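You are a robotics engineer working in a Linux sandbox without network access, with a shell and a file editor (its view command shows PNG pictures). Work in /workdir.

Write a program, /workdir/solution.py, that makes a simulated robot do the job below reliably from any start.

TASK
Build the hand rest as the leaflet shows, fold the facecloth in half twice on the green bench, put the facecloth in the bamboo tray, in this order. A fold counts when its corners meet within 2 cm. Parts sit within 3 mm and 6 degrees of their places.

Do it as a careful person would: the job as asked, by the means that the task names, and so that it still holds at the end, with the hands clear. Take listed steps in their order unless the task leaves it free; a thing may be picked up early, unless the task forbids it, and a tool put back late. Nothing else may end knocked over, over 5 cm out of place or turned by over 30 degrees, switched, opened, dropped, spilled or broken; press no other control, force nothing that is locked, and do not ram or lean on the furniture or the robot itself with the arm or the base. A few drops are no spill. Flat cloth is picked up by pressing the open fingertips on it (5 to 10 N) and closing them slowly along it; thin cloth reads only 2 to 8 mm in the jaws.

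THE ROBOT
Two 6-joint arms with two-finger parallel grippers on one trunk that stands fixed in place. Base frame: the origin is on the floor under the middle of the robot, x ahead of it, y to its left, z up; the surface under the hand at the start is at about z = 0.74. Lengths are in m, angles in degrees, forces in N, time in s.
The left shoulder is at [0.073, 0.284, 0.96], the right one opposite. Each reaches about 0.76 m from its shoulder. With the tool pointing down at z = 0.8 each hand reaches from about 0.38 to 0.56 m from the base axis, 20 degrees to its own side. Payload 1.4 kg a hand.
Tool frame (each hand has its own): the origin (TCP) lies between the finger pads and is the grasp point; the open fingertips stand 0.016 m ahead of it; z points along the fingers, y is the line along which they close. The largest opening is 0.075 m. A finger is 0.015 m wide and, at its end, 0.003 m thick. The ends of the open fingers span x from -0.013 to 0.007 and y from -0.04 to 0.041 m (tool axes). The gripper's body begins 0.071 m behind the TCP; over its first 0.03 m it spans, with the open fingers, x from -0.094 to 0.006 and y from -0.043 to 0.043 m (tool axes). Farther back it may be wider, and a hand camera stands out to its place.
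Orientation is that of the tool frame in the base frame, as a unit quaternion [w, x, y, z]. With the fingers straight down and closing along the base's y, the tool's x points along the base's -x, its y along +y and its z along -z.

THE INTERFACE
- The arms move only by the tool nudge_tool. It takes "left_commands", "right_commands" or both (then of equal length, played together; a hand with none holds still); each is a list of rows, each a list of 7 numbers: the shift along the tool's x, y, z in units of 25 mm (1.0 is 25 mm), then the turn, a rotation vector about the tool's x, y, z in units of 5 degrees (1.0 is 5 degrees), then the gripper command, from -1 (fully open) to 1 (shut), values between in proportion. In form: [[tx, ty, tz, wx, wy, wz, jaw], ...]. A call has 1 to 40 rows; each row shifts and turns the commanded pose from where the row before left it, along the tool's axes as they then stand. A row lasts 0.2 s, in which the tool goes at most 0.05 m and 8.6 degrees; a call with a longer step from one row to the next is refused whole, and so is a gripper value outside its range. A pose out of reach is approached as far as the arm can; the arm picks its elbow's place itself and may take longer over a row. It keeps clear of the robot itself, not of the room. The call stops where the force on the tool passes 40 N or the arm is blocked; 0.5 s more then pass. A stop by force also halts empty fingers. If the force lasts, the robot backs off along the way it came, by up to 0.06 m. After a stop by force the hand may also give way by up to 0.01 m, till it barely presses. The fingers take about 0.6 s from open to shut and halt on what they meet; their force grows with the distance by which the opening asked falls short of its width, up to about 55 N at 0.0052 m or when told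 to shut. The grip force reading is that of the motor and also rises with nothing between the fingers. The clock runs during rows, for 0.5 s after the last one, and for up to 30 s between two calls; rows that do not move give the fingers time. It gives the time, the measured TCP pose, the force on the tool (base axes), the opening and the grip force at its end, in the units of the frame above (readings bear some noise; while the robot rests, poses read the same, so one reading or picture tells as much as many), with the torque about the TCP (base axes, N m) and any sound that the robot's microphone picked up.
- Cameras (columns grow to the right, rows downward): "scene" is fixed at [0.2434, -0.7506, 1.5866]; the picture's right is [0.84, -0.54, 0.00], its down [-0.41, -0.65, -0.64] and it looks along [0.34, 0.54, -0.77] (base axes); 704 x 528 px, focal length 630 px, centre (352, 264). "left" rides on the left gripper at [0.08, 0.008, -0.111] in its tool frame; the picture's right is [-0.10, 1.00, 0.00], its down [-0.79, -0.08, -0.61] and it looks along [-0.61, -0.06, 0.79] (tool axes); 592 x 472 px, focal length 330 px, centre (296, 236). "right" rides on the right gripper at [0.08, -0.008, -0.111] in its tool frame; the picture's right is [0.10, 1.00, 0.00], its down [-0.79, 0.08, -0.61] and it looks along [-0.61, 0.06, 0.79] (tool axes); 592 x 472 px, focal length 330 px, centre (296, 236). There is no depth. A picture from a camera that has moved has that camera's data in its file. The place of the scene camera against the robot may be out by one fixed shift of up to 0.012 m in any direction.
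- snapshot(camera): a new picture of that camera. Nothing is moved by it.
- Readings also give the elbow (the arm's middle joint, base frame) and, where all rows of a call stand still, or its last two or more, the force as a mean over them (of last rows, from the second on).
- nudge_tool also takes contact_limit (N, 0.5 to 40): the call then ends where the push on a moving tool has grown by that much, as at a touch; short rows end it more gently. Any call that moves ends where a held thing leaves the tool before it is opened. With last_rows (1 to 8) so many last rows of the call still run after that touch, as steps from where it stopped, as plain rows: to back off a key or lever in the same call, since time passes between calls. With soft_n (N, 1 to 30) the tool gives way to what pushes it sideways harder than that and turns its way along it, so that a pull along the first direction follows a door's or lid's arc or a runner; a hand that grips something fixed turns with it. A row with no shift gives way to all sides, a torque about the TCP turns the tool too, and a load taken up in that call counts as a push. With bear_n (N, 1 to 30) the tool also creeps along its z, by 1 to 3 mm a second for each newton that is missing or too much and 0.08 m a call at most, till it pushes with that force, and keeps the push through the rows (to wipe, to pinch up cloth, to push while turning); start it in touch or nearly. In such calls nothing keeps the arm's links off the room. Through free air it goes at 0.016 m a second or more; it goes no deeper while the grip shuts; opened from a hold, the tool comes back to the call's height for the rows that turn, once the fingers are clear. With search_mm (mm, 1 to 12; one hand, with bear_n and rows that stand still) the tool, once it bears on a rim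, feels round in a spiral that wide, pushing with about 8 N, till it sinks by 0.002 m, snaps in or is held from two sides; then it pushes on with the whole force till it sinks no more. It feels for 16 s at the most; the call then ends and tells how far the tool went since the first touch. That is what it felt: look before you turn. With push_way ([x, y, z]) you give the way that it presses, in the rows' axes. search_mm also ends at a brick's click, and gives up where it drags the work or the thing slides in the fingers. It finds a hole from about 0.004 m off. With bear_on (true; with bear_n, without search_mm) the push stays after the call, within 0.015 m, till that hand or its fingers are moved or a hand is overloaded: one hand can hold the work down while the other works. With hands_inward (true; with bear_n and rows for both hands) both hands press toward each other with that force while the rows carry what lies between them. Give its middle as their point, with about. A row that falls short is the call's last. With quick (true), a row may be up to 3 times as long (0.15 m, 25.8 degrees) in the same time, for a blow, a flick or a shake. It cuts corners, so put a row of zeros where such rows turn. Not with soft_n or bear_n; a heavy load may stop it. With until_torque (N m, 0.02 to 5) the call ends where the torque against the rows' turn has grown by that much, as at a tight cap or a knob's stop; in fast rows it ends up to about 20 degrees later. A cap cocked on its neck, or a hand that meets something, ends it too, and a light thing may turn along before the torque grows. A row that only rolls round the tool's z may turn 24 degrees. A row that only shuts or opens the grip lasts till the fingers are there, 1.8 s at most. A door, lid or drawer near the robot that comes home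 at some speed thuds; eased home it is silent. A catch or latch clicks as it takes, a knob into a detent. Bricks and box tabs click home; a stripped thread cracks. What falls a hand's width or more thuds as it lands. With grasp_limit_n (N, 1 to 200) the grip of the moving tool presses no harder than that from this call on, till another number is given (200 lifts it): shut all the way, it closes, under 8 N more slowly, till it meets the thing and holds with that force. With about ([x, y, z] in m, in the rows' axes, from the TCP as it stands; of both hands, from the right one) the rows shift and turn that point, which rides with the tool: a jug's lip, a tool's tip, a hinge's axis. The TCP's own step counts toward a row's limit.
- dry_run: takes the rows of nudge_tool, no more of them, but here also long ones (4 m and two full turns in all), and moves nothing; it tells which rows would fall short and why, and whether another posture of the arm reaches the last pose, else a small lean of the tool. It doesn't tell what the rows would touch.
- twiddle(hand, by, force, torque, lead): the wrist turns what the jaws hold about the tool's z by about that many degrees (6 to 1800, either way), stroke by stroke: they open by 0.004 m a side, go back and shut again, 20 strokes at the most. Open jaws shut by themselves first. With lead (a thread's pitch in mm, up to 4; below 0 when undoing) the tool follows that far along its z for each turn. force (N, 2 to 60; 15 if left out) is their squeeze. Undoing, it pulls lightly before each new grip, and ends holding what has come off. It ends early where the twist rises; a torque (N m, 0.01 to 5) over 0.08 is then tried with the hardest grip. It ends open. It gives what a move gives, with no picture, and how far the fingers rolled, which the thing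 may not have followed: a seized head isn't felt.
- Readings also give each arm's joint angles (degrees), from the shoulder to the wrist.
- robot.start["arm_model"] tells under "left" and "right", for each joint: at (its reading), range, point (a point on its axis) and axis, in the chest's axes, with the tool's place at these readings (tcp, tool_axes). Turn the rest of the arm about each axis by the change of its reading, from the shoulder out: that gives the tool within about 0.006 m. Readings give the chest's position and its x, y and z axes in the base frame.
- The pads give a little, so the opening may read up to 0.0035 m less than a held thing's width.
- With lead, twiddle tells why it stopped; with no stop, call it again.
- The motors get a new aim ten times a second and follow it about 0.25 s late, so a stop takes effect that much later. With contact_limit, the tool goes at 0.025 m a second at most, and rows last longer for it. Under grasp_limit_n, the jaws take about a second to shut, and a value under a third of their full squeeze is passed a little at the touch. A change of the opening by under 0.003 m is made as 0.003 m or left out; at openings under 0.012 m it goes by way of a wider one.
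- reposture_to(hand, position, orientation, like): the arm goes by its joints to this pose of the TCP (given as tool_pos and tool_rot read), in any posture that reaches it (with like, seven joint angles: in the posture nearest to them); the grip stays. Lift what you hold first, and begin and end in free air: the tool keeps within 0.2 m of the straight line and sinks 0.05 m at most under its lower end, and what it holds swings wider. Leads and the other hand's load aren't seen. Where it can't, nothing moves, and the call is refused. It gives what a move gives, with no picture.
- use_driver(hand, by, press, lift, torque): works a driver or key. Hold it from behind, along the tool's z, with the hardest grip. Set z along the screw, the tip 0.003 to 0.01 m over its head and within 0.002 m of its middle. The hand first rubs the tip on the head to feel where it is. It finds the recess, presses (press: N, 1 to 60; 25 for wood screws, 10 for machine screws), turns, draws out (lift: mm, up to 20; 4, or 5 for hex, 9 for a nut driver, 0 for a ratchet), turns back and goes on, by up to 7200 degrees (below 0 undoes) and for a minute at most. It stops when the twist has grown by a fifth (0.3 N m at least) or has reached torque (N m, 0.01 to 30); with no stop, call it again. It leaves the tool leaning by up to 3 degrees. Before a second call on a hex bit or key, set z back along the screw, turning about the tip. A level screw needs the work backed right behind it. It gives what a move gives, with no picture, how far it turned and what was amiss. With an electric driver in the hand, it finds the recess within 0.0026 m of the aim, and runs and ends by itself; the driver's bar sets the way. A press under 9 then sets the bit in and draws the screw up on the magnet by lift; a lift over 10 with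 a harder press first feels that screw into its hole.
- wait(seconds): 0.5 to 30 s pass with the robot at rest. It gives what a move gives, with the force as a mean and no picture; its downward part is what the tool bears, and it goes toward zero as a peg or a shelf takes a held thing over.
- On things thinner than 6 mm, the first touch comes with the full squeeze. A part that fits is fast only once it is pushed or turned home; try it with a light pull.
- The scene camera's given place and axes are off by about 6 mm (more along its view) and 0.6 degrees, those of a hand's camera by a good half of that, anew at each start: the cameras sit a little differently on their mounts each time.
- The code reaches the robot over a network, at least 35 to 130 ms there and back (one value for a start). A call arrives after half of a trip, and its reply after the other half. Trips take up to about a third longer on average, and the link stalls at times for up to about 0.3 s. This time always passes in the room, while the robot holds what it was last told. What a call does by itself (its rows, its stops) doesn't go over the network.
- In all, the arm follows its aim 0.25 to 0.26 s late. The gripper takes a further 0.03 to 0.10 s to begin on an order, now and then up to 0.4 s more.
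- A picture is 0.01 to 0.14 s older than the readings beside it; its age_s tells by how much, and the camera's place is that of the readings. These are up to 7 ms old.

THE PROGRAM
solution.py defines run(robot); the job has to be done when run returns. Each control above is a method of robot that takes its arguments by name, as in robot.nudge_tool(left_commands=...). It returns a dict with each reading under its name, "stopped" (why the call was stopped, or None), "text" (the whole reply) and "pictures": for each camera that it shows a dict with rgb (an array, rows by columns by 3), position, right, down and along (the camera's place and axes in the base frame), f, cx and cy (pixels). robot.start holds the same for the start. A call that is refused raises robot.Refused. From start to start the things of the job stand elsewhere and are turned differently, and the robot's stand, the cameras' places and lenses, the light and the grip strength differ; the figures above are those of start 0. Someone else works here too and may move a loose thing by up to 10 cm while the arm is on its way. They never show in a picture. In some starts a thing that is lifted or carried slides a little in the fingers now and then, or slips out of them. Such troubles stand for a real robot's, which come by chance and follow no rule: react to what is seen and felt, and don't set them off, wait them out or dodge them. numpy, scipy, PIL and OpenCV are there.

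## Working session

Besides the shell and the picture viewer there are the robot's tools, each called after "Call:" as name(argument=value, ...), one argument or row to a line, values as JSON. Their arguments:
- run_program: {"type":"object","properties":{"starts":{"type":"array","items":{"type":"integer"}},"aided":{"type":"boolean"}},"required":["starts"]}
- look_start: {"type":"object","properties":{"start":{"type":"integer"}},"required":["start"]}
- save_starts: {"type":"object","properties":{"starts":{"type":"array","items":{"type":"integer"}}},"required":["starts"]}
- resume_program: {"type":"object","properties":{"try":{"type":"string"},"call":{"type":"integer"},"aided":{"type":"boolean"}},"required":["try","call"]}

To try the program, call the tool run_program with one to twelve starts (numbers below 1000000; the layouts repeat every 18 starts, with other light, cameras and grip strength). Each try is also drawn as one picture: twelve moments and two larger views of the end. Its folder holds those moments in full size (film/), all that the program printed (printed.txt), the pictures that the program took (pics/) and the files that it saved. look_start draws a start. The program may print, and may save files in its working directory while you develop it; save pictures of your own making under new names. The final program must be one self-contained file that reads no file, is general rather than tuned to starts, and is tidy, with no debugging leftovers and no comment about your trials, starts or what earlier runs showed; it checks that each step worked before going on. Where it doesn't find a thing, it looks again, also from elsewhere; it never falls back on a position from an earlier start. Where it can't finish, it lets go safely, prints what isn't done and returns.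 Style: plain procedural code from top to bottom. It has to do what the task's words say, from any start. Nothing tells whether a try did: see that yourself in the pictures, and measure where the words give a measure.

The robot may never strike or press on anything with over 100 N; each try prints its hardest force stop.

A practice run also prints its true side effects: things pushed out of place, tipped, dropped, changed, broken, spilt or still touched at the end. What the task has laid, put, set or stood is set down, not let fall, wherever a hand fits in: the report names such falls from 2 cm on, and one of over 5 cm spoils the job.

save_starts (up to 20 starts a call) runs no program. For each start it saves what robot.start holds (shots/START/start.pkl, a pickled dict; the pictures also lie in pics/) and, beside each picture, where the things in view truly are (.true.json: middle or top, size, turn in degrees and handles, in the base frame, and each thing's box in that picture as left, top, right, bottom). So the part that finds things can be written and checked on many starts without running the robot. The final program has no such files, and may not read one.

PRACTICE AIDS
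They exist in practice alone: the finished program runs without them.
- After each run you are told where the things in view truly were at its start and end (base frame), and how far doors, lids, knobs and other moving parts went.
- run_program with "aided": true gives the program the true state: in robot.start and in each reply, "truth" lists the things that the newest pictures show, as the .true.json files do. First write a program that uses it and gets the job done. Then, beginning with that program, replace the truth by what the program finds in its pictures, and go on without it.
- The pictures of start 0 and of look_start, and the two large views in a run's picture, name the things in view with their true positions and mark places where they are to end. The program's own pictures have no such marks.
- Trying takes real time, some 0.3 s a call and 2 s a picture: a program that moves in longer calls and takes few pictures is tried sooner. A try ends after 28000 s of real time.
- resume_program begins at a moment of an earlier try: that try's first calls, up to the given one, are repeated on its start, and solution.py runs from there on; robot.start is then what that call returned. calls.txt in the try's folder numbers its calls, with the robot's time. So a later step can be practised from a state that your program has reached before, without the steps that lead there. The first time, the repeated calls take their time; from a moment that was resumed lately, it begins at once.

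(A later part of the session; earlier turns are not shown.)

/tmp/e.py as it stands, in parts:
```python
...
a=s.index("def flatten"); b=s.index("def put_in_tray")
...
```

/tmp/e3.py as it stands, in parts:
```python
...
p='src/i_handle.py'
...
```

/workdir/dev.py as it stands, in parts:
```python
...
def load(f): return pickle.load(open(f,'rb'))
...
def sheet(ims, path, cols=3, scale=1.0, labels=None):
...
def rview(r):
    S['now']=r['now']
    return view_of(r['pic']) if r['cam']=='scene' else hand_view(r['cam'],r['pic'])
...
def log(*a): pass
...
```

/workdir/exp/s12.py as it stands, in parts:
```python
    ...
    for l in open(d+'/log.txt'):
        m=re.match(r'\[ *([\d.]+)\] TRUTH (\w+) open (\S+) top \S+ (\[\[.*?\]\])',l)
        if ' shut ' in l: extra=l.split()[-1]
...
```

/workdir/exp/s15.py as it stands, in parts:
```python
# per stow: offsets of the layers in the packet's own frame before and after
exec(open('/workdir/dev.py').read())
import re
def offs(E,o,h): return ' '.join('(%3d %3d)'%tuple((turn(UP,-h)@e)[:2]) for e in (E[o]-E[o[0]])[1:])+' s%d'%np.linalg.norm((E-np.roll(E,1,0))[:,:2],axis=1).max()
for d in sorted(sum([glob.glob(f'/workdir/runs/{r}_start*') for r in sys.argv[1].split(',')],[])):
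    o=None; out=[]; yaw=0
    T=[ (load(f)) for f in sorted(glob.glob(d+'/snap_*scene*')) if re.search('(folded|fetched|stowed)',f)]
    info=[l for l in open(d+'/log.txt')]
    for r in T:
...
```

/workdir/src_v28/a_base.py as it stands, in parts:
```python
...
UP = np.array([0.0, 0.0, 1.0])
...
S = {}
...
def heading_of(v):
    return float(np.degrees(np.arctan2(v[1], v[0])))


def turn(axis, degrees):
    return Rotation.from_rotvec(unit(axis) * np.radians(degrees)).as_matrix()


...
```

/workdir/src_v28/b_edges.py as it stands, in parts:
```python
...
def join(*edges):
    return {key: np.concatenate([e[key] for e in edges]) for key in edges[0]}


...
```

```bash
cd /workdir && cat dev.py | head -40; ls runs | sed 's/_start.*//' | uniq -c | awk '$1>3' | tr '\n' ' '; cat > exp/s16.py <<'EOF'
# strips and the packets made of them: offsets of the layers
exec(open('/workdir/dev.py').read())
import re
rows=[]
for d in sorted(sum([glob.glob(f'/workdir/runs/{r}_start*') for r in sys.argv[1].split(',')],[])):
    L=[l for l in open(d+'/log.txt')]
    strip=None
    for i,l in enumerate(L):
        if ' TRUTH folded' not in l: continue
        E=np.array(eval(re.search(r'(\[\[.*?\]\])',l)[1]),float); t=float(l[1:7])
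        fit=next((re.sub(r'[\[\]]','',m[15:]).split() for m in L[i+1:i+3] if ' FIT ' in m),[])
        fit=' '.join(x.split('.')[0] for x in fit[:4])
        if np.ptp(E[:,:2],axis=0).max()>200:
            o=np.argsort(E[:,0]); near,far=o[:2],o[2:]
            near=near[np.argsort(E[near,2])]; far=far[np.argsort(E[far,2])]
            if abs(near[0]-far[0])==2: far=far[::-1]
            h=heading_of(E[far[0]]-E[near[0]]); R=turn(UP,-h)
            n=(R@(E[near[1]]-E[near[0]]))[:2]; f=(R@(E[far[1]]-E[far[0]]))[:2]
            strip=(near,far,h,n,f,fit)
            print('%s @%4d strip near(%3d %3d) far(%3d %3d) FIT %s'%(d.split('/')[-1].replace('start',''),t,*n,*f,fit))
        elif strip:
            near,far,h,n,f,_=strip; R=turn(UP,-h)
            s,t3,tp=[(R@(E[k]-E[far[0]]))[:2] for k in (far[1],near[1],near[0])]
            print('%46s S(%3d %3d) T3(%3d %3d) T(%3d %3d)  T3-T(%3d %3d) s%d FIT %s'%('',*s,*t3,*tp,*(t3-tp),np.linalg.norm((E-np.roll(E,1,0))[:,:2],axis=1).max(),fit))
            rows.append([*n,*f,*s,*t3,*tp]); strip=None
np.save('/tmp/rows.npy',rows)
EOF
python3 exp/s16.py 066
```

```text
import glob, pickle, json, sys, os
src=''.join(open(f).read() for f in sorted(glob.glob('/workdir/src/[a-y]_*.py')))
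exec(compile(src,'lib','exec'))
np.set_printoptions(precision=4, suppress=True, linewidth=200)
def load(f): return pickle.load(open(f,'rb'))
def start(s): return load(f'/workdir/shots/{s}/start.pkl')
class _R: pass
_r=_R(); _r.start=start(0); begin(_r); start_filter(_r.start)
def sheet(ims, path, cols=3, scale=1.0, labels=None):
    h=max(i.shape[0] for i in ims); w=max(i.shape[1] for i in ims)
    rows=(len(ims)+cols-1)//cols
    M=np.zeros((rows*h,cols*w,3),np.uint8)
    for k,i in enumerate(ims):
        if i.ndim==2: i=np.dstack([i]*3)
        M[(k//cols)*h:(k//cols)*h+i.shape[0],(k%cols)*w:(k%cols)*w+i.shape[1]]=i
        if labels: cv2.putText(M,str(labels[k]),((k%cols)*w+4,(k//cols)*h+int(14/scale)),cv2.FONT_HERSHEY_SIMPLEX,0.45/scale,(255,255,0),max(1,int(1/scale)))
    if scale!=1: M=cv2.resize(M,None,fx=scale,fy=scale,interpolation=cv2.INTER_AREA if scale<1 else cv2.INTER_CUBIC)
    cv2.imwrite(path,M[...,::-1])
def tframe(t): return frame(turn(UP,t['yaw']), t['centre'])
def things(r,name): return [t for t in r['truth'] if t['name']==name and 'centre' in t]
def rview(r):
    S['now']=r['now']
    return view_of(r['pic']) if r['cam']=='scene' else hand_view(r['cam'],r['pic'])
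def restart(s):
    st=start(s) if isinstance(s,int) else s
    _r.start=st; begin(_r); start_filter(st)
def draw(v, items, k=2, rows=None, mask=False):
    im=cv2.resize(v['rgb'],None,fx=k,fy=k,interpolation=cv2.INTER_CUBIC)
    if mask:
        cs,_=cv2.findContours(cv2.resize(v['free'],None,fx=k,fy=k,interpolation=cv2.INTER_NEAREST),cv2.RETR_LIST,cv2.CHAIN_APPROX_NONE); cv2.drawContours(im,cs,-1,(255,0,255),1)
    for it in items:
        X,u,a,b=seen_edges(v,it[0],it[1],it[2] if len(it)>2 else [])
        for q in u: cv2.circle(im,tuple(np.round(((q+0.5)*k-0.5)*16).astype(int)),int(16*max(1,k/2)),it[3] if len(it)>3 else (0,60,255),-1,cv2.LINE_AA,4)
    return im[:int(rows*k)] if rows else im
NAME={'brass leg':'leg','walnut bridge':'bridge','wrist cushion':'cushion'}
def calls(d):
    out=[]
    with open(d+'/calls.pkl','rb') as f:
        try:
            while True: out.append(pickle.load(f))
      4 003       6 006      12 008      12 009      12 011       6 012       6 013       8 015       6 016       6 017       5 018       5 019      12 026      12 031      12 032      12 034      12 035      12 036      12 037      12 038      12 039      12 040      12 041      12 042      12 065      12 066 066_180 @ 542 strip near( 14  -2) far(  6   4) FIT 306 148 4 4
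                                               S(  8   4) T3(  2   7) T( -8   2)  T3-T( 11   5) s12 FIT 159 158 8 11
066_181 @ 450 strip near(  5   5) far(  2  -2) FIT 300 147 6 2
                                               S(  2   0) T3( 11  17) T(-11   0)  T3-T( 22  18) s29 FIT 158 154 5 17
066_182 @ 452 strip near( 12   4) far( 10   6) FIT 307 145 7 6
                                               S(  2   0) T3( 13  19) T(-10  11)  T3-T( 23   7) s24 FIT 158 148 7 16
066_183 @ 564 strip near( 12   0) far(  8   3) FIT 310 149 8 2
                                               S(  6   2) T3( 13   6) T( -6  -4)  T3-T( 20  10) s23 FIT 160 162 9 16
066_184 @ 540 strip near( 14  -5) far( 12   4) FIT 316 146 7 4
066_184 @ 722 strip near(  8   5) far(  6   0) FIT 306 149 10 8
                                               S(  7   1) T3( 13  13) T(-12   7)  T3-T( 26   6) s26 FIT 156 154 7 10
066_185 @ 469 strip near( 10  -4) far( 11   0) FIT 307 147 9 5
                                               S( 10   4) T3(  9   4) T( -8   1)  T3-T( 18   3) s18 FIT 160 158 7 6
066_187 @ 498 strip near( 28 -12) far( 15 -13) FIT 308 140 19 10
066_187 @ 866 strip near( 20   2) far( 16   5) FIT 312 142 8 3
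                                               S( 12   5) T3( 11   9) T( -9  11)  T3-T( 21  -1) s21 FIT 161 149 8 15
066_188 @ 575 strip near(  4   8) far(-14 -37) FIT 290 157 16 8
066_188 @ 747 strip near( 16   0) far( 16   0) FIT 315 146 7 1
                                               S( 14  -2) T3( 14   9) T(  4   0)  T3-T( 10   9) s15 FIT 156 155 4 12
066_191 @ 476 strip near( 23  -2) far( 11   2) FIT 313 147 8 3
                                               S(  9   3) T3(-19 -12) T(-30 -18)  T3-T( 11   5) s35 FIT 157 169 5 25
066_191 @ 715 strip near(  6   2) far(  0 -11) FIT 300 149 8 8
                                               S(  0  -9) T3( 48   2) T( 21   1)  T3-T( 26   0) s50 FIT 174 148 7 15
066_192 @ 485 strip near( 19   0) far( 16   3) FIT 314 146 4 5
                                               S(  8   3) T3(  8   9) T( -8   4)  T3-T( 16   4) s17 FIT 158 153 7 10
066_194 @ 389 strip near( 12  -6) far(  7  -4) FIT 304 148 13 7
                                               S(  7  -6) T3(  7 -15) T( -9  -9)  T3-T( 17  -6) s18 FIT 155 156 10 4
```

```bash
cd /workdir && cat exp/s10.py; ls runs/066_start181 | grep snap | tail -22 | tr '\n' ' '
```

```text
exec(open('/workdir/dev.py').read())
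ims=[];lab=[]
for d in sys.argv[2:]:
  for f in sorted(glob.glob('/workdir/runs/'+d+'*/snap_*'))[:int(sys.argv[1])]:
        r=load(f); im=r['pic']['rgb']; p=r['pic']
        if r['cam']=='scene':
            c=[q for q in r['truth'] if q['name']=='facecloth']
            if not c: continue
            P=np.array(c[0]['own_corners']).mean(0)*0.6+0.4*np.array(c[0]['centre'])-np.array(p['position'])
            cx,cy=p['cx']+p['f']*(P@p['right'])/(P@p['along']),p['cy']+p['f']*(P@p['down'])/(P@p['along']); R=55
            M=np.array([[180/R,0,180-cx*180/R],[0,180/R,180-cy*180/R]]); im=cv2.warpAffine(im,M,(360,360),flags=cv2.INTER_CUBIC)
        else: im=cv2.resize(im[::-1,::-1][60:400,126:466],(360,360))
        im=(255*(im/255.)**0.7).astype(np.uint8)
        ims.append(im); lab.append(d+' '+os.path.basename(f)[9:-4])
sheet(ims,'pics/a.png',4,0.75,lab)
snap_099_scene_opened.pkl snap_100_left_survey.pkl snap_101_left_survey.pkl snap_102_scene_folded.pkl snap_103_right_tray_view.pkl snap_104_left_survey.pkl snap_105_left_survey.pkl snap_106_scene_fetched.pkl snap_107_right_hover.pkl snap_108_scene_pinched.pkl snap_109_right_pinched.pkl snap_110_right_take_packet.pkl snap_111_scene_raised.pkl snap_112_scene_hang.pkl snap_113_scene_laid.pkl snap_114_right_held.pkl snap_115_scene_opened.pkl snap_116_right_survey.pkl snap_117_right_survey.pkl snap_118_scene_stowed.pkl snap_119_right_tray_view.pkl snap_120_scene_end.pkl 
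```

```bash
cd /workdir && rm -f pics/a.png && cat > exp/s17.py <<'EOF'
exec(open('/workdir/dev.py').read())
ims=[];lab=[]
for s in sys.argv[2].split(','):
    d='/workdir/runs/'+sys.argv[1]+'_start'+s
    fs=sorted(glob.glob(d+'/snap_*'))
    k=[i for i,f in enumerate(fs) if 'stowed' in f][0]
    hov=[f for f in fs[:k] if 'hover' in f][-1]
    for f in (hov,fs[k-1]):
        r=load(f); p=r['pic']; im=p['rgb']
        c=[q for q in r['truth'] if q['name']=='facecloth'][0]
        S.update(r['S']); v=rview(r)
        E=np.array(c['own_corners']); 
        P=E.mean(0)-v['T'][:3,3]; q=v['T'][:3,:3].T@P
        cx,cy=p['cx']+p['f']*q[0]/q[2],p['cy']+p['f']*q[1]/q[2]; R=0.06*p['f']/q[2]
        M=np.array([[180/R,0,180-cx*180/R],[0,180/R,180-cy*180/R]]); im=cv2.warpAffine(im,M,(360,360),flags=cv2.INTER_CUBIC)
        ims.append(im); lab.append(s+' '+os.path.basename(f)[9:-4])
sheet(ims,'pics/a.png',4,0.9,lab)
EOF
python3 exp/s17.py 066 180,181,182,183,184,185
```

```text
(no output)
```

View /workdir/pics/a.png

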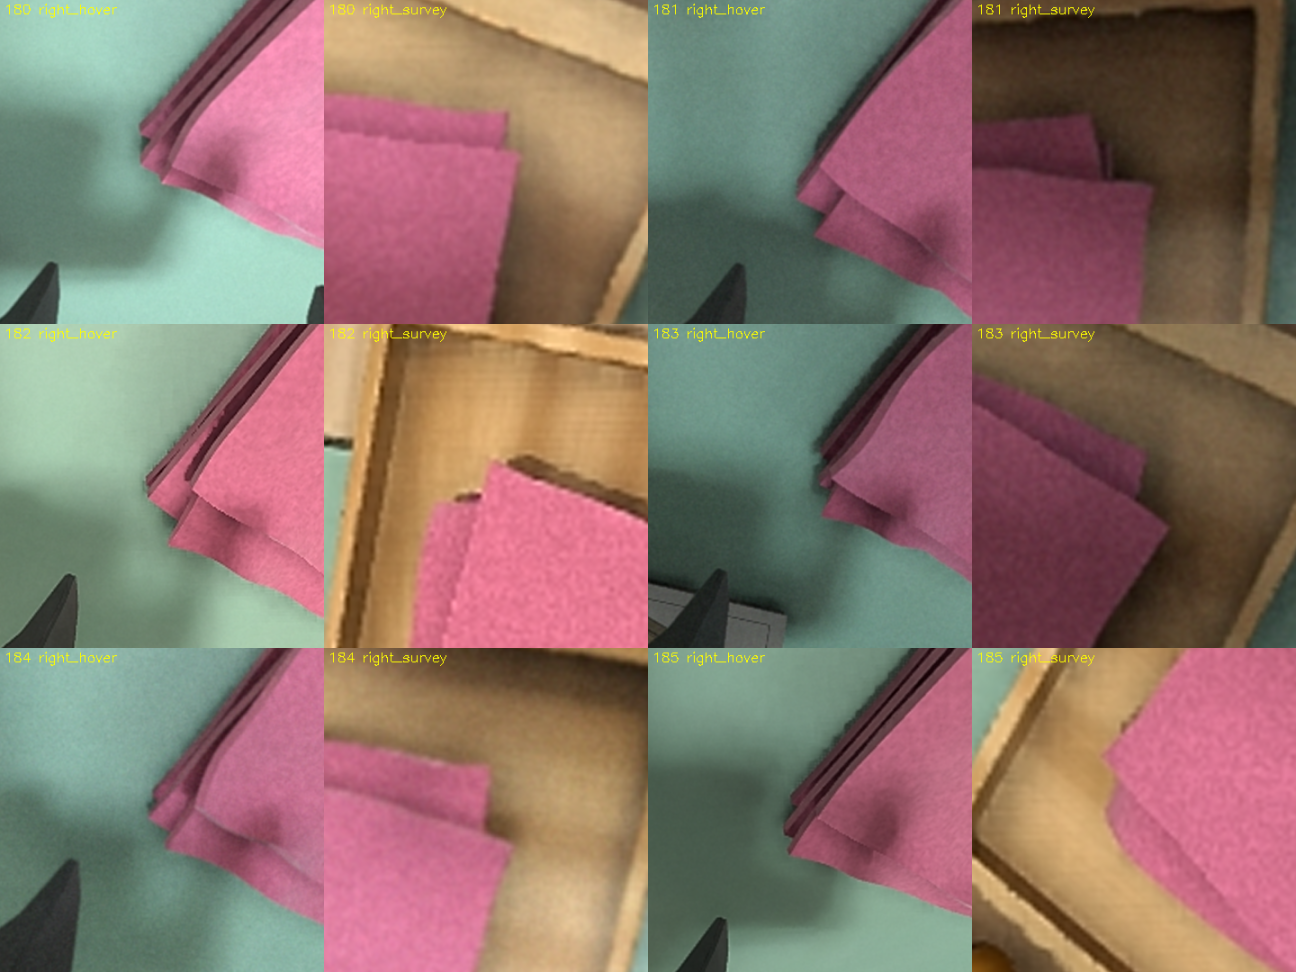

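```bash
cd /workdir && python3 exp/s15.py 066 | cut -c1-150
```

```text
180
  folded @ 614 (  8   4) (  2   7) ( -8   2) s12 h4 FIT 159 158 8 11
  stowed @ 675 ( 15   2) ( 23  -1) (  9 -10) s16 h-102 o0.0084 right 10 30 000000000  [6.1] [ -4.9 -17.7 -3. ] 12 -92  CUT FIT 158 157 9 17
  stowed @ 697 ( 16   1) ( 24  -2) (  9 -11) s16 h-103 o0.0084 right 10 30 000000000  [3.8] [ -4.8 -16.2 -3. ] 12 -92  CUT FIT 158 157 10 16
181
  folded @ 514 (  2   0) ( 11  17) (-11   0) s29 h1 FIT 158 154 5 17
  fetched@ 550 (  1   0) (  9  13) (-18  -4) s33 h-14
  stowed @ 609 ( 11  -4) ( 18   4) ( -2 -24) s35 h-74 o0.0089 right 1 10 000000000  [-2.1] [14.8 12.6 -3. ] -6 -44  CUT FIT 151 159 23 25
182
  folded @ 527 (  1   1) ( 11  20) (-11  10) s24 h-2 FIT 158 148 7 16
  fetched@ 563 (  2   1) ( 11  17) (-14   5) s28 h-12
  stowed @ 616 (  3  -2) ( 14   4) (-11 -14) s32 h-4 o0.0089 right 0 10 000000000  [-14.3] [13.2 0.9 -3. ] -2 21  CUT FIT 170 157 17 20
183
  folded @ 650 (  6   2) ( 13   7) ( -6  -4) s23 h-4 FIT 160 162 9 16
  stowed @ 708 ( 13  -1) ( 24   2) (  6 -20) s28 h-104 o0.0083 right 0 20 000000000  [-2.1] [-18.6 -10.8 -3. ] -5 -73  CUT FIT 162 160 17 20
184
  folded @ 792 (  6   2) ( 12  14) (-13   6) s26 h0 FIT 156 154 7 10
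  fetched@ 828 (  6   1) ( 11  10) (-16   2) s28 h-4
  stowed @ 885 (  9  -4) ( 19  -3) ( -4 -20) s29 h-83 o0.0099 right 0 10 000000000  [5.1] [22.7 21.3 -3. ] -3 -59  FIT 155 162 14 23
185
  folded @ 536 ( 10   3) (  9   3) ( -8   2) s18 h8 FIT 160 158 7 6
  fetched@ 571 ( 10   2) (  9   2) (-10   0) s21 h0
  stowed @ 627 ( 16   0) ( 18  -9) ( -2 -21) s24 h58 o0.0083 right 5 25 000000000  [-1.6] [ -3.3 -13.9 -3. ] -5 88  CUT FIT 148 171 16 14
187
  folded @ 949 ( 12   4) ( 11   9) ( -9  11) s21 h15 FIT 161 149 8 15
  stowed @1003 ( 14   5) ( 22   0) (  1  -6) s22 h-38 o0.0085 right 10 30 000000000  [4.8] [ -6.7 -22.4 -3. ] 7 -18  CUT FIT 168 157 13 6
188
  folded @ 820 ( 14  -1) ( 13   9) (  4   0) s15 h9 FIT 156 155 4 12
  fetched@ 856 ( 14  -1) ( 12   8) (  2  -1) s15 h-7
  stowed @ 913 ( 16  -5) ( 26  -4) ( 10 -18) s21 h-8 o0.0084 right 0 20 000000000  [-2.2] [-25.1 -3.7 -3. ] -3 17  FIT 162 161 10 14
189

191
  folded @ 542 (  9   3) (-20 -10) (-31 -15) s35 h5 FIT 157 169 5 25
  fetched@ 568 ( 10   3) (-19 -13) (-34 -17) s38 h-10
  folded @ 792 ( 48   1) ( 21   1) (  0  -9) s50 h12 FIT 174 148 7 15
192
  folded @ 571 (  8   3) (  8   9) ( -8   4) s17 h-3 FIT 158 153 7 10
  stowed @ 633 ( 18  -5) ( 23 -11) ( 10 -30) s32 h-95 o0.0089 right 5 15 000000000  [5.3] [25.3 9. -3. ] -2 -64  CUT FIT 161 157 12 22
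194
  folded @ 455 (  7  -7) (  6 -16) (-10  -8) s18 h8 FIT 155 156 10 4
  stowed @ 513 ( 75  -4) ( 73 -19) ( 59 -25) s75 h-100 o0.0073 right 5 25 000000000  [10.7] [-17.6 -17. -3. ] -7 -71  CUT FIT 145 162 10 29
```

```bash
cd /workdir && cat > exp/s18.py <<'EOF'
# second fold, stage by stage
exec(open('/workdir/dev.py').read())
import re
for d in sorted(sum([glob.glob(f'/workdir/runs/{r}_start*') for r in sys.argv[1].split(',')],[])):
    strip=None
    for l in open(d+'/log.txt'):
        if ' TRUTH ' not in l: continue
        tag=l.split('TRUTH ')[1].split()[0]
        E=np.array(eval(re.search(r'(\[\[.*?\]\])',l)[1]),float)
        if strip:
            near,far,h=strip; R=turn(UP,-h)
            n=R@(E[near[1]]-E[near[0]]); f=R@(E[far[1]]-E[far[0]])
            out+=' %s(%d %d %d|%d)'%(tag[:3],*n,f[0])
            if tag in('folded','undone','state'): print(out); strip=None
        if tag=='folded' and np.ptp(E[:,:2],axis=0).max()>200:
            o=np.argsort(E[:,0]); near,far=o[:2],o[2:]
            near=near[np.argsort(E[near,2])]; far=far[np.argsort(E[far,2])]
            if abs(near[0]-far[0])==2: far=far[::-1]
            h=heading_of(E[far[0]]-E[near[0]]); R=turn(UP,-h)
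            n=R@(E[near[1]]-E[near[0]]); f=R@(E[far[1]]-E[far[0]])
            strip=(near,far,h); out=d[-3:]+' (%d %d|%d)'%(*n[:2],f[0])
EOF
python3 exp/s18.py 066 | grep ope; grep -h "drag \|  shut \|miss" runs/066_start18[0-5]/log.txt | grep -B2 -A1 drag | cut -c1-170 | head -30
```

```text
180 (14 -2|6) pin(0 -3 7|7) lai(2 -2 6|7) low(2 -2 6|7) ove(2 -3 5|7) ope(13 -8 -3|7) fol(11 5 -2|8)
181 (5 5|2) pin(-1 5 15|1) lai(1 3 15|1) low(0 2 15|1) ove(-2 1 14|1) ope(18 0 3|1) fol(22 18 -3|2)
182 (12 4|10) ope(3 9 4|11) pin(-3 7 15|2) lai(0 5 15|2) low(0 7 15|2) ove(-1 6 16|2) ope(20 0 1|2) fol(23 7 -5|2)
183 (12 0|8) ope(2 11 8|9) pin(-3 4 16|6) lai(0 2 15|5) low(0 3 16|5) ove(0 2 17|4) ope(32 0 4|6) fol(20 10 -6|6)
184 (14 -5|12) pee(29 10 10|11) pee(20 197 76|-89) hun(18 257 1|0) ope(20 281 -3|22) und(21 281 -3|22)
184 (8 5|6) pin(-2 3 13|7) lai(0 0 14|7) low(0 1 14|6) ove(0 1 14|5) ope(31 -7 -13|6) fol(26 6 -17|7)
185 (10 -4|11) pin(-1 -7 10|11) lai(0 -9 9|11) low(0 -9 8|10) ove(0 -9 8|8) ope(13 -1 4|10) fol(18 3 0|10)
187 (28 -12|15) ope(24 -10 12|15) pee(21 -13 13|15) pee(36 0 9|16) pee(68 163 94|-92) pee(68 164 94|-92) ope(118 137 25|-92) und(0 190 0|-92)
187 (20 2|16) ope(28 -2 12|16) pin(3 -8 -9|11) lai(6 -9 -9|11) low(9 -8 -9|11) ove(11 -3 2|11) ope(10 -3 2|11) fol(21 -1 -8|12)
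188 (4 8|-14) ope(5 3 5|-14) pee(0 2 6|-14) pee(9 10 -2|-13) pee(34 193 65|-133) hun(112 226 0|63) ope(115 267 0|132) und(117 265 0|132)
188 (16 0|16) pin(5 -5 2|13) lai(5 -5 2|13) low(4 -4 1|13) ove(3 -4 2|13) ope(9 0 -12|13) fol(10 9 -14|14)
191 (23 -2|11) pin(0 -8 6|10) lai(10 -7 1|10) low(12 -5 1|10) ove(7 -8 6|10) ope(8 5 -2|10) fol(11 5 -3|9)
191 (6 2|0) pin(2 0 17|-1) lai(0 -1 13|0) ope(25 0 -20|0) fol(26 0 -19|0)
192 (19 0|16) ope(9 9 6|13) pin(-1 8 7|8) lai(0 8 6|8) low(0 8 6|8) ove(0 7 6|9) ope(29 -13 -11|8) fol(16 4 -2|8)
194 (12 -6|7) pin(0 -13 15|6) lai(5 -15 11|6) low(6 -16 11|6) ove(6 -15 10|6) ope(17 -8 -7|7) fol(17 -6 -7|7)
[ 566.0]   shut right [22.3 10.7  5.8] [-2.8, -1.7, 9.2] 0.0052
[ 584.3]   shut left [22.4 -5.5 -1.1] [-2.0, 0.3, 4.5] 0.0055
[ 585.7]   drag 0.06 0.25 [ 2.9 84.7  0. ] [36, 31] inset [35.1] (np.float64(0.032261718477385695), np.float64(-3.2397025857622976))
[ 599.5]   miss [([-0.3, -2.3, -0.2], 0.0052), ([-0.1, 1.3, -0.4], 0.0054)]
--
[ 466.3]   shut right [21.  10.3  8.2] [-2.5, -1.3, 3.3] 0.0036
[ 484.8]   shut left [19.5 -6.1 -1.9] [-2.7, -0.1, 5.6] 0.0039
[ 486.2]   drag 0.105 0.203 [-6. 86.  0.] [37, 31] inset [31.7] (np.float64(0.02868935121497837), np.float64(-3.453063273860398))
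[ 499.9]   miss [([-2.9, -5.4, -5.1], 0.0033), ([0.6, 4.0, 1.7], 0.0036)]
--
[ 484.1]   shut right [ 3.8  6.  10.4] [-0.6, 0.6, 0.9] 0.003
[ 498.8]   shut left [24.2 -6.1  0.8] [-2.7, -0.7, 5.1] 0.0061
[ 500.2]   drag 0.09 0.242 [-2.6 82.   0. ] [37, 30] inset [36.2] (np.float64(0.033486185170210694), np.float64(-3.150714991443211))
[ 513.1]   miss [([-2.1, -5.3, -0.6], 0.003), ([-0.1, 2.3, 0.1], 0.0042)]
--
[ 603.3]   shut right [19.1  8.   3.2] [-3.3, -0.8, 6.1] 0.0033
[ 620.0]   shut left [18.6 -9.5  0.3] [-2.2, 0.8, 8.4] 0.0039
[ 621.7]   drag 0.075 0.244 [ 0.7 86.1  0. ] [36, 30] inset [29.3] (np.float64(0.02079867144614212), np.float64(-9.62524790080512))
[ 635.6]   miss [([-2.9, -4.3, -0.3], 0.0032), ([0.0, 3.6, 0.4], 0.0037)]
--
[ 743.2]   shut right [15.2  6.5  5.2] [-2.2, -1.0, 8.5] 0.0036
[ 761.3]   shut left [18.6 -8.2 -1.8] [-2.1, 0.0, 6.2] 0.0061
[ 762.7]   drag 0.12 0.201 [ 1.  78.9  0. ] [36, 31] inset [29.9] (np.float64(0.022899496037286658), np.float64(-7.979478699331553))
[ 777.7]   miss [([-1.7, -3.6, -0.7], 0.0036), ([-1.2, 2.1, -0.3], 0.0036)]
--
[ 488.6]   shut right [12.8  3.   3.3] [-2.8, -2.1, 7.2] 0.0041
[ 506.4]   shut left [19.1 -6.6 -1.6] [-4.3, 1.2, 9.1] 0.0048
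[ 507.8]   drag 0.135 0.184 [ 1.3 89.2  0. ] [31, 30] inset [26.6] (np.float64(0.0230144540787104), np.float64(-4.116844080111538))
[ 522.3]   miss [([-4.0, -6.8, -4.4], 0.0041), ([-0.2, 3.1, 0.9], 0.0049)]
```

```bash
cd /workdir && python3 exp/s16.py 036,037,038,039,040,041,042,065,066 > /tmp/s16.txt; python3 - <<'EOF'
import numpy as np
r=np.load('/tmp/rows.npy'); print(len(r))
n,f,s,t3,t=[r[:,2*k:2*k+2] for k in range(5)]
d=t3-t
ok=(np.abs(r).max(1)<45)
sh=d[:,0]+n[:,0]-(f[:,0]-s[:,0]); sm=d[:,0]+s[:,0]
print('shear',np.sort(sh[ok]).round().astype(int))
print('sum',np.sort(sm[ok]).round().astype(int))
np.set_printoptions(precision=1,suppress=True)
print('mean n f s t3 t',r[ok].mean(0)); print('sd',r[ok].std(0)); print('d',d[ok].mean(0),d[ok].std(0))
A=np.column_stack([np.ones(ok.sum()),n[ok],f[ok]])
for name,y in (('dx',d[ok,0]),('dy',d[ok,1]),('sx',s[ok,0]),('sy',s[ok,1]),('tx',t[ok,0]),('ty',t[ok,1])):
    c=np.linalg.lstsq(A,y,rcond=None)[0]; print(name,np.round(c,2).tolist(),(y-A@c).std().round(1))
EOF
ls runs | grep -v "^0[0-3]" | sed 's/_start/ /' | awk '{printf "%s:%s ", $1,$2}' | cut -c1-900
```

```text
84
shear [-38 -32  16  20  20  20  22  22  23  24  24  24  24  25  25  26  26  26
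  26  26  26  26  26  26  27  27  27  27  27  27  27  28  28  28  28  28
  29  29  29  29  29  29  29  30  30  30  30  30  30  30  30  30  32  32
  33  33  33  33  33  33  34  35  35  36  36  36  36  36  37  37  40  43
  52  56]
sum [-32 -32  12  15  17  17  18  19  19  19  20  20  20  20  20  20  21  21
  21  22  22  22  22  22  22  23  24  24  24  24  24  24  25  25  25  25
  25  25  25  25  26  26  26  26  26  26  26  26  26  27  27  27  27  28
  28  28  28  28  28  28  28  28  29  30  30  31  32  33  33  33  33  34
  41  54]
mean n f s t3 t [14.7 -4.2 10.6  1.7  9.6  2.  13.4  3.7 -0.8  3.3]
sd [ 6.6  7.2  5.9  7.5  5.7  7.4 12.  10.6 13.6  9.1]
d [14.2  0.4] [9.5 8.3]
dx [7.47, 0.54, -0.1, -0.07, -0.54] 8.3
dy [0.02, 0.22, 0.96, 0.13, -0.08] 5.2
sx [0.15, 0.1, -0.04, 0.74, 0.07] 2.5
sy [-0.05, -0.04, -0.04, 0.08, 0.93] 1.9
tx [-3.56, -0.73, -0.06, 1.16, 0.51] 12.1
ty [2.53, 0.03, -0.14, -0.05, 0.19] 8.9
040:126 040:127 040:128 040:130 040:131 040:133 040:135 040:136 040:137 040:138 040:141 040:143 041:144 041:145 041:147 041:148 041:150 041:151 041:152 041:155 041:157 041:158 041:159 041:160 042:163 042:168 042:169 042:170 042:175 042:176 042:178 042:186 042:188 042:193 042:194 042:196 043:176 044:176 045:176 046:176 047:176 048:176 049:176 050:176 051:176 052:176 053:176 054:176 055:176 056:176 057:176 058:176 059:176 060:176 061:176 062:176 063:176 064:176 065:180 065:181 065:182 065:183 065:184 065:185 065:187 065:188 065:189 065:191 065:192 065:194 066:180 066:181 066:182 066:183 066:184 066:185 066:187 066:188 066:189 066:191 066:192 066:194 
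```

```bash
cd /workdir && python3 - <<'EOF'
import numpy as np
r=np.load('/tmp/rows.npy')
n,f,s,t3,t=[r[:,2*k:2*k+2] for k in range(5)]
d=t3-t
sh=d[:,0]+n[:,0]-(f[:,0]-s[:,0]); sm=d[:,0]+s[:,0]
ok=(np.abs(r).max(1)<45)&(sh>10)&(sh<45)
for name,x in (('T.x',t[:,0]),('T3-S',t3[:,0]-s[:,0]),('near.x',n[:,0]),('near.y',n[:,1]),('slack',n[:,0]-f[:,0])):
    o=[k for k in np.argsort(x) if ok[k]]
    print(name,' | '.join('%d: sh %.0f±%.0f sum %.0f'%(x[g].mean(),sh[g].mean(),sh[g].std(),sm[g].mean()) for g in np.array_split(o,7)))
np.set_printoptions(precision=1,suppress=True)
print('mean n f s t3 t',r[ok].mean(0)); print('sd',r[ok].std(0)); print('d',d[ok].mean(0),d[ok].std(0))
A=np.column_stack([np.ones(ok.sum()),n[ok],f[ok]])
for name,y in (('dx',d[ok,0]),('dy',d[ok,1]),('sx',s[ok,0]),('sy',s[ok,1]),('tx',t[ok,0]),('ty',t[ok,1])):
    c=np.linalg.lstsq(A,y,rcond=None)[0]; print(name,np.round(c,2).tolist(),(y-A@c).std().round(1))
EOF
for r in 040 041 042 065 066; do python3 exp/s16.py $r > /tmp/o.txt; python3 -c "
import numpy as np; np.set_printoptions(precision=0,suppress=True)
r=np.load('/tmp/rows.npy'); print('$r',len(r),np.median(r,0),1.48*np.median(abs(r-np.median(r,0)),0))"; done
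```

```text
T.x -18: sh 34±4 sum 27 | -9: sh 28±3 sum 25 | -6: sh 29±3 sum 26 | -1: sh 32±4 sum 26 | 3: sh 27±4 sum 24 | 9: sh 27±4 sum 23 | 22: sh 26±5 sum 22
T3-S -10: sh 29±4 sum 24 | -2: sh 31±4 sum 26 | 0: sh 29±3 sum 24 | 1: sh 30±5 sum 27 | 4: sh 28±4 sum 25 | 9: sh 30±6 sum 26 | 21: sh 26±6 sum 22
near.x 9: sh 26±5 sum 25 | 12: sh 26±4 sum 22 | 13: sh 29±5 sum 25 | 15: sh 32±5 sum 27 | 16: sh 29±5 sum 25 | 18: sh 28±3 sum 24 | 23: sh 33±4 sum 26
near.y -17: sh 32±5 sum 26 | -7: sh 28±4 sum 25 | -5: sh 30±7 sum 24 | -3: sh 30±4 sum 26 | -2: sh 28±2 sum 23 | 0: sh 27±5 sum 24 | 5: sh 27±5 sum 25
slack 0: sh 25±4 sum 25 | 1: sh 27±2 sum 26 | 2: sh 29±5 sum 26 | 3: sh 30±3 sum 26 | 5: sh 28±4 sum 23 | 7: sh 31±6 sum 24 | 10: sh 33±4 sum 23
mean n f s t3 t [15.6 -4.4 11.4  2.4 10.5  2.7 14.   3.9 -0.2  3.3]
sd [ 4.4  7.   4.5  6.   4.2  5.9 10.6 10.8 13.   9.3]
d [14.2  0.5] [5.4 8.4]
dx [23.38, -0.42, -0.08, -0.25, -0.03] 4.7
dy [1.58, 0.12, 0.96, 0.13, -0.04] 5.3
sx [0.18, 0.15, -0.02, 0.69, -0.04] 2.3
sy [0.6, -0.08, -0.04, 0.08, 0.93] 1.9
tx [-12.99, -0.08, -0.0, 1.21, 0.12] 11.8
ty [6.13, -0.3, -0.21, -0.02, 0.47] 8.9
040 20 [17. -3. 13.  3. 11.  3. 20. 11.  7.  8.] [6. 4. 6. 3. 2. 3. 9. 7. 8. 4.]
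041 10 [14. -4. 12.  1. 11.  2.  9.  4. -6.  1.] [4. 2. 4. 3. 3. 3. 3. 6. 3. 4.]
042 10 [14. -1. 10.  1.  8.  0.  6.  2. -6.  1.] [4. 6. 4. 3. 5. 4. 5. 6. 7. 4.]
065 0 nan nan
066 12 [13.  1. 10.  2.  8.  2. 11.  8. -9.  1.] [6. 4. 5. 4. 3. 3. 4. 7. 2. 7.]
numpy/_core/fromnumeric.py:3860: RuntimeWarning: Mean of empty slice.
  return _methods._mean(a, axis=axis, dtype=dtype,
numpy/_core/_methods.py:144: RuntimeWarning: invalid value encountered in scalar divide
  ret = ret.dtype.type(ret / rcount)
```

```bash
cd /workdir && for d in runs/04[3-9]_start176 runs/05*_start176 runs/06[0-4]_start176; do echo "$(basename $d | cut -c1-3) $(grep -h PARAMS $d/log.txt | sed "s/.*start176',//" | cut -c1-130)"; grep -h " L " $d/log.txt | grep -v "L start" | grep "pinched\|tried" | sed 's/^\[[ 0-9.]*\] L//; s/  */ /g; s/\[.*\]//' | cut -c1-90; done; grep -h "L start" runs/064_start176/log.txt
```

```text
043  roll=-55
 pinched ( 0 0 20) ( 16 2 20) ( 16 2 26) ( -1 6 28) sides 17  o7.8
 tried ( 0 0 3) ( 9 7 7) ( 14 8 13) ( -6 -10 19) sides 26  o40.0
 pinched ( 0 0 13) ( 12 7 10) ( 15 14 20) ( -6 4 27) sides 23  o11.1
 tried ( 0 0 3) ( 9 9 7) ( 12 8 13) ( -7 -18 14) sides 32  o40.3
044  roll=0, low=1
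 pinched ( 0 0 10) ( 23 8 28) ( 30 20 41) ( 11 8 58) sides 24  o8.1
 tried ( 0 0 3) ( 11 6 9) ( 14 1 14) ( -5 -17 20) sides 26  o40.0
045  F=10
 pinched ( 0 0 3) ( 12 13 9) ( 10 8 15) ( -6 11 21) sides 17  o13.3
 tried ( 0 0 3) ( 12 13 8) ( 15 12 14) ( -2 11 20) sides 17  o70.3
046  F=10, n=3
047  F=10, yaw=-45, n=3
 pinched ( 0 0 3) ( 13 5 10) ( 12 1 15) (-20 -8 23) sides 33  o7.0
 tried ( 0 0 3) ( 11 -12 7) ( 66 -22 3) (156 11 3) sides 156  o75.1
048  F=10, n=3
 pinched ( 0 0 3) ( 11 12 9) ( 9 7 14) ( -9 9 20) sides 18  o13.7
 tried ( 0 0 3) ( 13 14 8) ( 15 10 14) ( -2 10 20) sides 19  o74.7
 pinched ( 0 0 3) ( 7 18 9) ( 6 12 12) (-16 12 16) sides 22  o15.2
 tried ( 0 0 3) ( 14 26 8) ( 13 16 11) ( -2 17 18) sides 29  o75.1
 pinched ( 0 0 3) ( 8 28 6) ( 9 18 10) ( -5 12 16) sides 29  o19.2
 tried ( 0 0 3) ( 9 27 6) ( 12 20 9) ( 5 19 21) sides 28  o75.1
049  F=10, R=8
 pinched ( 0 0 3) ( 10 11 9) ( 8 6 14) (-10 9 20) sides 18  o13.3
 tried ( 0 0 3) ( 13 18 8) ( 13 14 14) ( -3 14 20) sides 22  o75.1
050  F=18, R=8
 pinched ( 0 0 3) ( 10 9 10) ( 8 4 16) (-12 4 19) sides 20  o14.4
 tried ( 0 0 3) ( 10 16 9) ( 9 9 14) ( -9 8 20) sides 18  o75.1
051  F=12, R=8, yaw=90
 pinched ( 0 0 3) ( 11 4 6) ( 14 1 11) ( 3 1 28) sides 11  o14.8
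 tried ( 0 0 3) ( 78 -1 3) ( 76 -6 8) ( 57 -10 14) sides 78  o74.7
052 [ 312.1] PARAMS src='042_start176'
053  F=14, yaw=90, dx=0.035
 pinched ( 0 0 3) ( 9 3 7) ( 12 1 12) ( -4 0 27) sides 16  o14.8
 tried ( 0 0 3) ( 8 3 7) ( 12 0 11) ( -9 -4 20) sides 21  o75.1
054  F=14
 pinched ( 0 0 3) ( 13 10 9) ( 11 6 14) ( -7 7 19) sides 18  o12.6
 tried ( 0 0 3) ( 39 49 3) ( 42 35 13) ( 25 30 23) sides 62  o75.1
055  F=13, yaw=90, dx=0.04, a=-0.02
 pinched ( 0 0 3) ( 13 6 8) ( 12 2 14) ( 0 1 20) sides 14  o14.1
 tried ( 0 0 3) ( 37 -4 3) ( 39 -6 8) ( 23 -6 20) sides 37  o74.7
056  F=13, yaw=90, dx=0.02, a=0.012, b=-0.015
 pinched ( 0 0 3) ( -1 0 9) ( 2 1 19) ( -5 4 34) sides 7  o14.4
 tried ( 0 0 3) ( 24 2 5) ( 33 4 17) ( 1 -9 64) sides 34  o75.1
057 [ 312.1] PARAMS src='042_start176'
 pinched ( 0 0 3) (-21 11 20) (-18 9 26) (-23 -7 43) sides 24  o7.8
 tried ( 0 0 3) ( 55 74 3) ( 58 68 7) ( 47 56 14) sides 92  o40.0
058  roll=15, n=1, grip=dict(tilt=11, force=13)
 pinched ( 0 0 8) ( 20 5 23) ( 27 12 32) ( 7 9 49) sides 20  o8.1
 tried ( 0 0 3) ( 50 5 10) ( 57 -1 18) ( 40 -19 29) sides 50  o40.3
059  inward=0, toward=90
 pinched ( 0 0 3) ( 14 3 9) ( 12 -2 14) ( -8 -2 20) sides 20  o8.1
 tried ( 0 0 3) ( 9 -4 7) ( 25 -10 11) ( -2 -19 3) sides 28  o39.6
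060  inward=0, toward=90, along=0.045
 pinched ( 0 0 3) ( 14 3 9) ( 13 -1 14) ( -6 -2 20) sides 19  o8.5
 tried ( 0 0 8) ( 12 9 10) ( 19 17 18) ( -3 14 20) sides 22  o40.3
061  inward=-45, toward=45, half=0.113, grip=dict(deeper=0.022)
 pinched ( 0 0 3) ( 13 4 9) ( 12 0 14) ( -6 -2 20) sides 18  o7.8
 tried ( 0 0 4) ( 15 10 6) ( 43 6 6) ( 10 -7 18) sides 35  o40.3
062  inward=0, toward=90, along=0.045
 pinched ( 0 0 3) ( 14 4 9) ( 13 -1 14) ( -6 -2 20) sides 19  o8.5
 tried ( 0 0 3) ( 16 10 9) ( 24 12 14) ( -4 15 21) sides 28  o40.3
063  inward=0, toward=90, along=-0.045
 pinched ( 0 0 3) ( 13 4 9) ( 11 -2 14) (-12 -7 19) sides 23  o7.8
 tried ( 0 0 3) ( 12 -1 9) ( 12 -29 10) (-15 -45 9) sides 47  o39.6
064  swing=35, hold=0.022, grip=dict(width=0.068, deeper=0.023, tilt=13, force=8)
 pinched ( 0 0 12) ( 15 -2 24) ( 12 4 27) ( 3 -7 55) sides 15  o8.1
 tried ( 0 0 3) ( 15 11 5) ( 18 3 7) ( 6 -5 18) sides 18  o40.0
[ 312.1] L start    (  0   0   3) ( 14   4   9) ( 13   0  14) ( -5  -1  20) sides 18 [567.  -4.] o75.1
```

```bash
cd /workdir && for s in 180 184 194; do grep -B3 -A12 "stage 60" runs/066_start$s/log.txt | head -17 | cut -c1-190 | sed 's/  */ /g'; done; grep -n "def play" -A32 src/a_base.py
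```

```text
[ 628.1] hold [-15.] 0 [-14.5] -3
[ 628.1] seize right 10 30
[ 633.4] touched right [2.9 0.8 2.3] 2.2
[ 636.7] stage 60 [ 0.5 -1. -2.2] [-4.5, -3.3, 8.0] 0.0605 13.8
[ 638.2] stage 52 [ 0.3 -0.2 -3.1] [0.8, -1.9, 9.7] 0.0526 14.2
[ 639.3] stage 44 [ 0.4 0.2 -4.5] [2.5, -2.2, 10.4] 0.0427 14.6
[ 640.3] stage 37 [ 0.5 1.1 -5. ] [0.2, -3.2, 10.3] 0.0359 15.2
[ 641.4] stage 29 [ 0. 2.1 -4.8] [0.3, -4.5, 10.1] 0.0275 15.4
[ 642.6] stage 21 [-0.4 3.6 -5.3] [0.4, -1.6, 11.5] 0.0194 15.4
[ 644.2] cut short: stopped in row 2 (right hand): the held thing left the tool; the commanded pose is now the
[ 644.2] stage 13 [5.8 8.9 5.8] [0.0, 0.4, 0.7] 0.0122 16.8
[ 645.8] shut right [-6.8 29.6 9.8] [1.1, 0.7, 1.6] 0.0084
[ 647.2] TRUTH pinched open 0.24 top 0.798 [[555, 41, 761], [560, 50, 786], [548, 45, 798], [542, 43, 753]] sides [27, 18, 45, 15] 
[ 650.0] UNDER 000000000 0.0083
[ 650.0] TRUTH raised open 0.17 top 0.863 [[507, 73, 825], [514, 83, 850], [503, 78, 863], [494, 76, 818]] sides [28, 18, 46, 15] 
[ 657.4] lifted 0.0082
[ 839.4] hold [-21.3] 1 [-7.] 5
[ 839.4] seize right 0 10
[ 844.4] touched right [0.2 1.3 1.6] 3.0
[ 847.3] stage 60 [ 1.5 -1.6 -1.3] [-2.6, -4.2, 6.9] 0.0598 10.6
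[ 848.3] stage 52 [ 1.7 -1.4 -2.4] [-1.1, -4.1, 6.6] 0.0519 10.6
[ 849.4] stage 44 [-0.9 3.2 -2.9] [4.7, 0.0, 7.5] 0.043 11.1
[ 850.8] stage 37 [-0.3 2.7 -3.4] [2.3, -1.0, 9.4] 0.0351 11.9
[ 851.9] stage 29 [-0.6 2.2 -3.9] [-2.3, -4.1, 7.9] 0.0277 12.1
[ 852.9] stage 21 [ 0. 2.2 -3.8] [0.6, -1.2, 9.4] 0.0206 12.5
[ 854.2] stage 13 [-0.6 1.9 -4.2] [-3.8, -5.6, 9.7] 0.0145 12.8
[ 855.5] shut right [-15.6 27.2 1.4] [-0.6, -1.3, 9.0] 0.0099
[ 857.5] TRUTH pinched open 0.24 top 0.794 [[429, 98, 761], [423, 96, 753], [413, 87, 794], [439, 98, 777]] sides [10, 43, 33, 19] 
[ 860.3] UNDER 000000000 0.0097
[ 860.3] TRUTH raised open 0.16 top 0.869 [[387, 142, 836], [381, 141, 828], [371, 130, 869], [397, 142, 853]] sides [10, 44, 33, 20] 
[ 867.3] lifted 0.0095
[ 867.3] TRUTH hang open 0.14 top 1.078 [[451, -185, 1045], [450, -180, 1037], [442, -176, 1078], [453, -196, 1061]] sides [9, 42, 28, 20] 
[ 467.8] hold [-13.3] -3 [-5.5] 3
[ 467.8] seize right 5 25
[ 474.8] touched right [1.1 1.6 1.1] 3.5
[ 478.1] stage 60 [-0.7 0.7 -1.7] [-1.0, -1.6, 7.9] 0.0602 14.6
[ 479.3] stage 52 [ 1.1 -0.4 -4. ] [0.5, -1.8, 7.7] 0.0508 14.3
[ 480.8] stage 44 [ 1.6 0.3 -5.1] [1.9, -2.0, 9.8] 0.0448 14.8
[ 481.8] stage 37 [ 2. 0.8 -5.9] [0.9, -2.2, 9.2] 0.0367 15.0
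[ 482.7] stage 29 [ 1.5 1.4 -6.2] [-1.5, -5.0, 9.8] 0.0276 15.5
[ 483.7] stage 21 [ 0.6 2.7 -6. ] [1.6, -1.4, 10.1] 0.0203 15.1
[ 485.1] cut short: stopped in row 2 (right hand): the held thing left the tool; the commanded pose is now the
[ 485.1] stage 13 [4.9 6.6 3.8] [0.7, -0.4, 0.6] 0.0119 15.8
[ 486.1] shut right [-10.9 26.4 8.8] [-0.3, 0.6, 1.6] 0.0073
[ 487.7] TRUTH pinched open 0.25 top 0.8 [[516, 48, 800], [521, 57, 766], [521, 57, 758], [530, 45, 761]] sides [36, 8, 15, 42] 
[ 490.2] UNDER 000000000 0.0073
[ 490.2] TRUTH raised open 0.18 top 0.869 [[471, 79, 869], [475, 87, 834], [475, 87, 827], [484, 76, 830]] sides [36, 7, 15, 41] 
[ 496.8] lifted 0.007
197:def play(paths, widths=None, **options):
198-    """Run each hand through its list of commanded poses, one a row."""
199-    rows = {}
200-    for hand, path in paths.items():
201-        asked = np.broadcast_to((widths or {}).get(hand, S["jaw"][hand]), len(path))
202-        rows[hand] = [row(A, B, w) for A, B, w in zip([S["aim"][hand]] + list(path), path, asked)]
203-        S["jaw"][hand] = float(asked[-1])
204-    count = len(next(iter(rows.values())))
205-    for first in range(0, count, 40):
206-        reply = take(S["robot"].nudge_tool(**{h + "_commands": r[first:first + 40] for h, r in rows.items()}, **options))
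207-        reply["short"] = re.findall(r"(left|right) hand out of reach.*?row (\d+).*?short by ([\d.]+) m", reply["text"])
208-        if reply["stopped"] or reply["short"]:
209-            log_cut(reply)  #dev
210-            break
211-    played = min(first + int(reply["short"][0][1]), count) if reply["short"] else count
212-    for hand, path in paths.items():
213-        S["aim"][hand] = pose(hand) if reply["stopped"] or options.get("bear_n") else path[played - 1]
214-    for hand, _, length in reply["short"]:
215-        lack = S["aim"][hand][:3, 3] - pose(hand)[:3, 3]
216-        S["aim"][hand] = shifted(pose(hand), max(np.linalg.norm(lack) - float(length), 0) * unit(lack))
217-    return reply
218-
219-
220-def route(legs, speed, spin=30.0):
221-    """For each hand, poses along straight legs through its goals, in step with each other and eased at both ends."""
222-    knots = {hand: [S["aim"][hand]] + list(goals) for hand, goals in legs.items()}
223-    times = np.max([[max(np.linalg.norm(B[:3, 3] - A[:3, 3]) / speed, np.degrees(np.linalg.norm(offset(A, B)[3:])) / spin, 1e-6)
224-                     for A, B in zip(poses, poses[1:])] for poses in knots.values()], axis=0)
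225-    ends = np.concatenate([[0], np.cumsum(times)])
226-    n = int(np.ceil(ends[-1] / 0.2)) + 2
227-    steps = np.minimum(np.minimum(np.arange(n) + 1, n - np.arange(n)), 2.0) ** 1.3
228-    stages = np.interp(np.cumsum(steps) / steps.sum() * ends[-1], ends, np.arange(len(ends)) - 1e-9)
229-    return {hand: [blend(poses[int(s)], poses[int(s) + 1], s % 1) for s in stages] for hand, poses in knots.items()}
```

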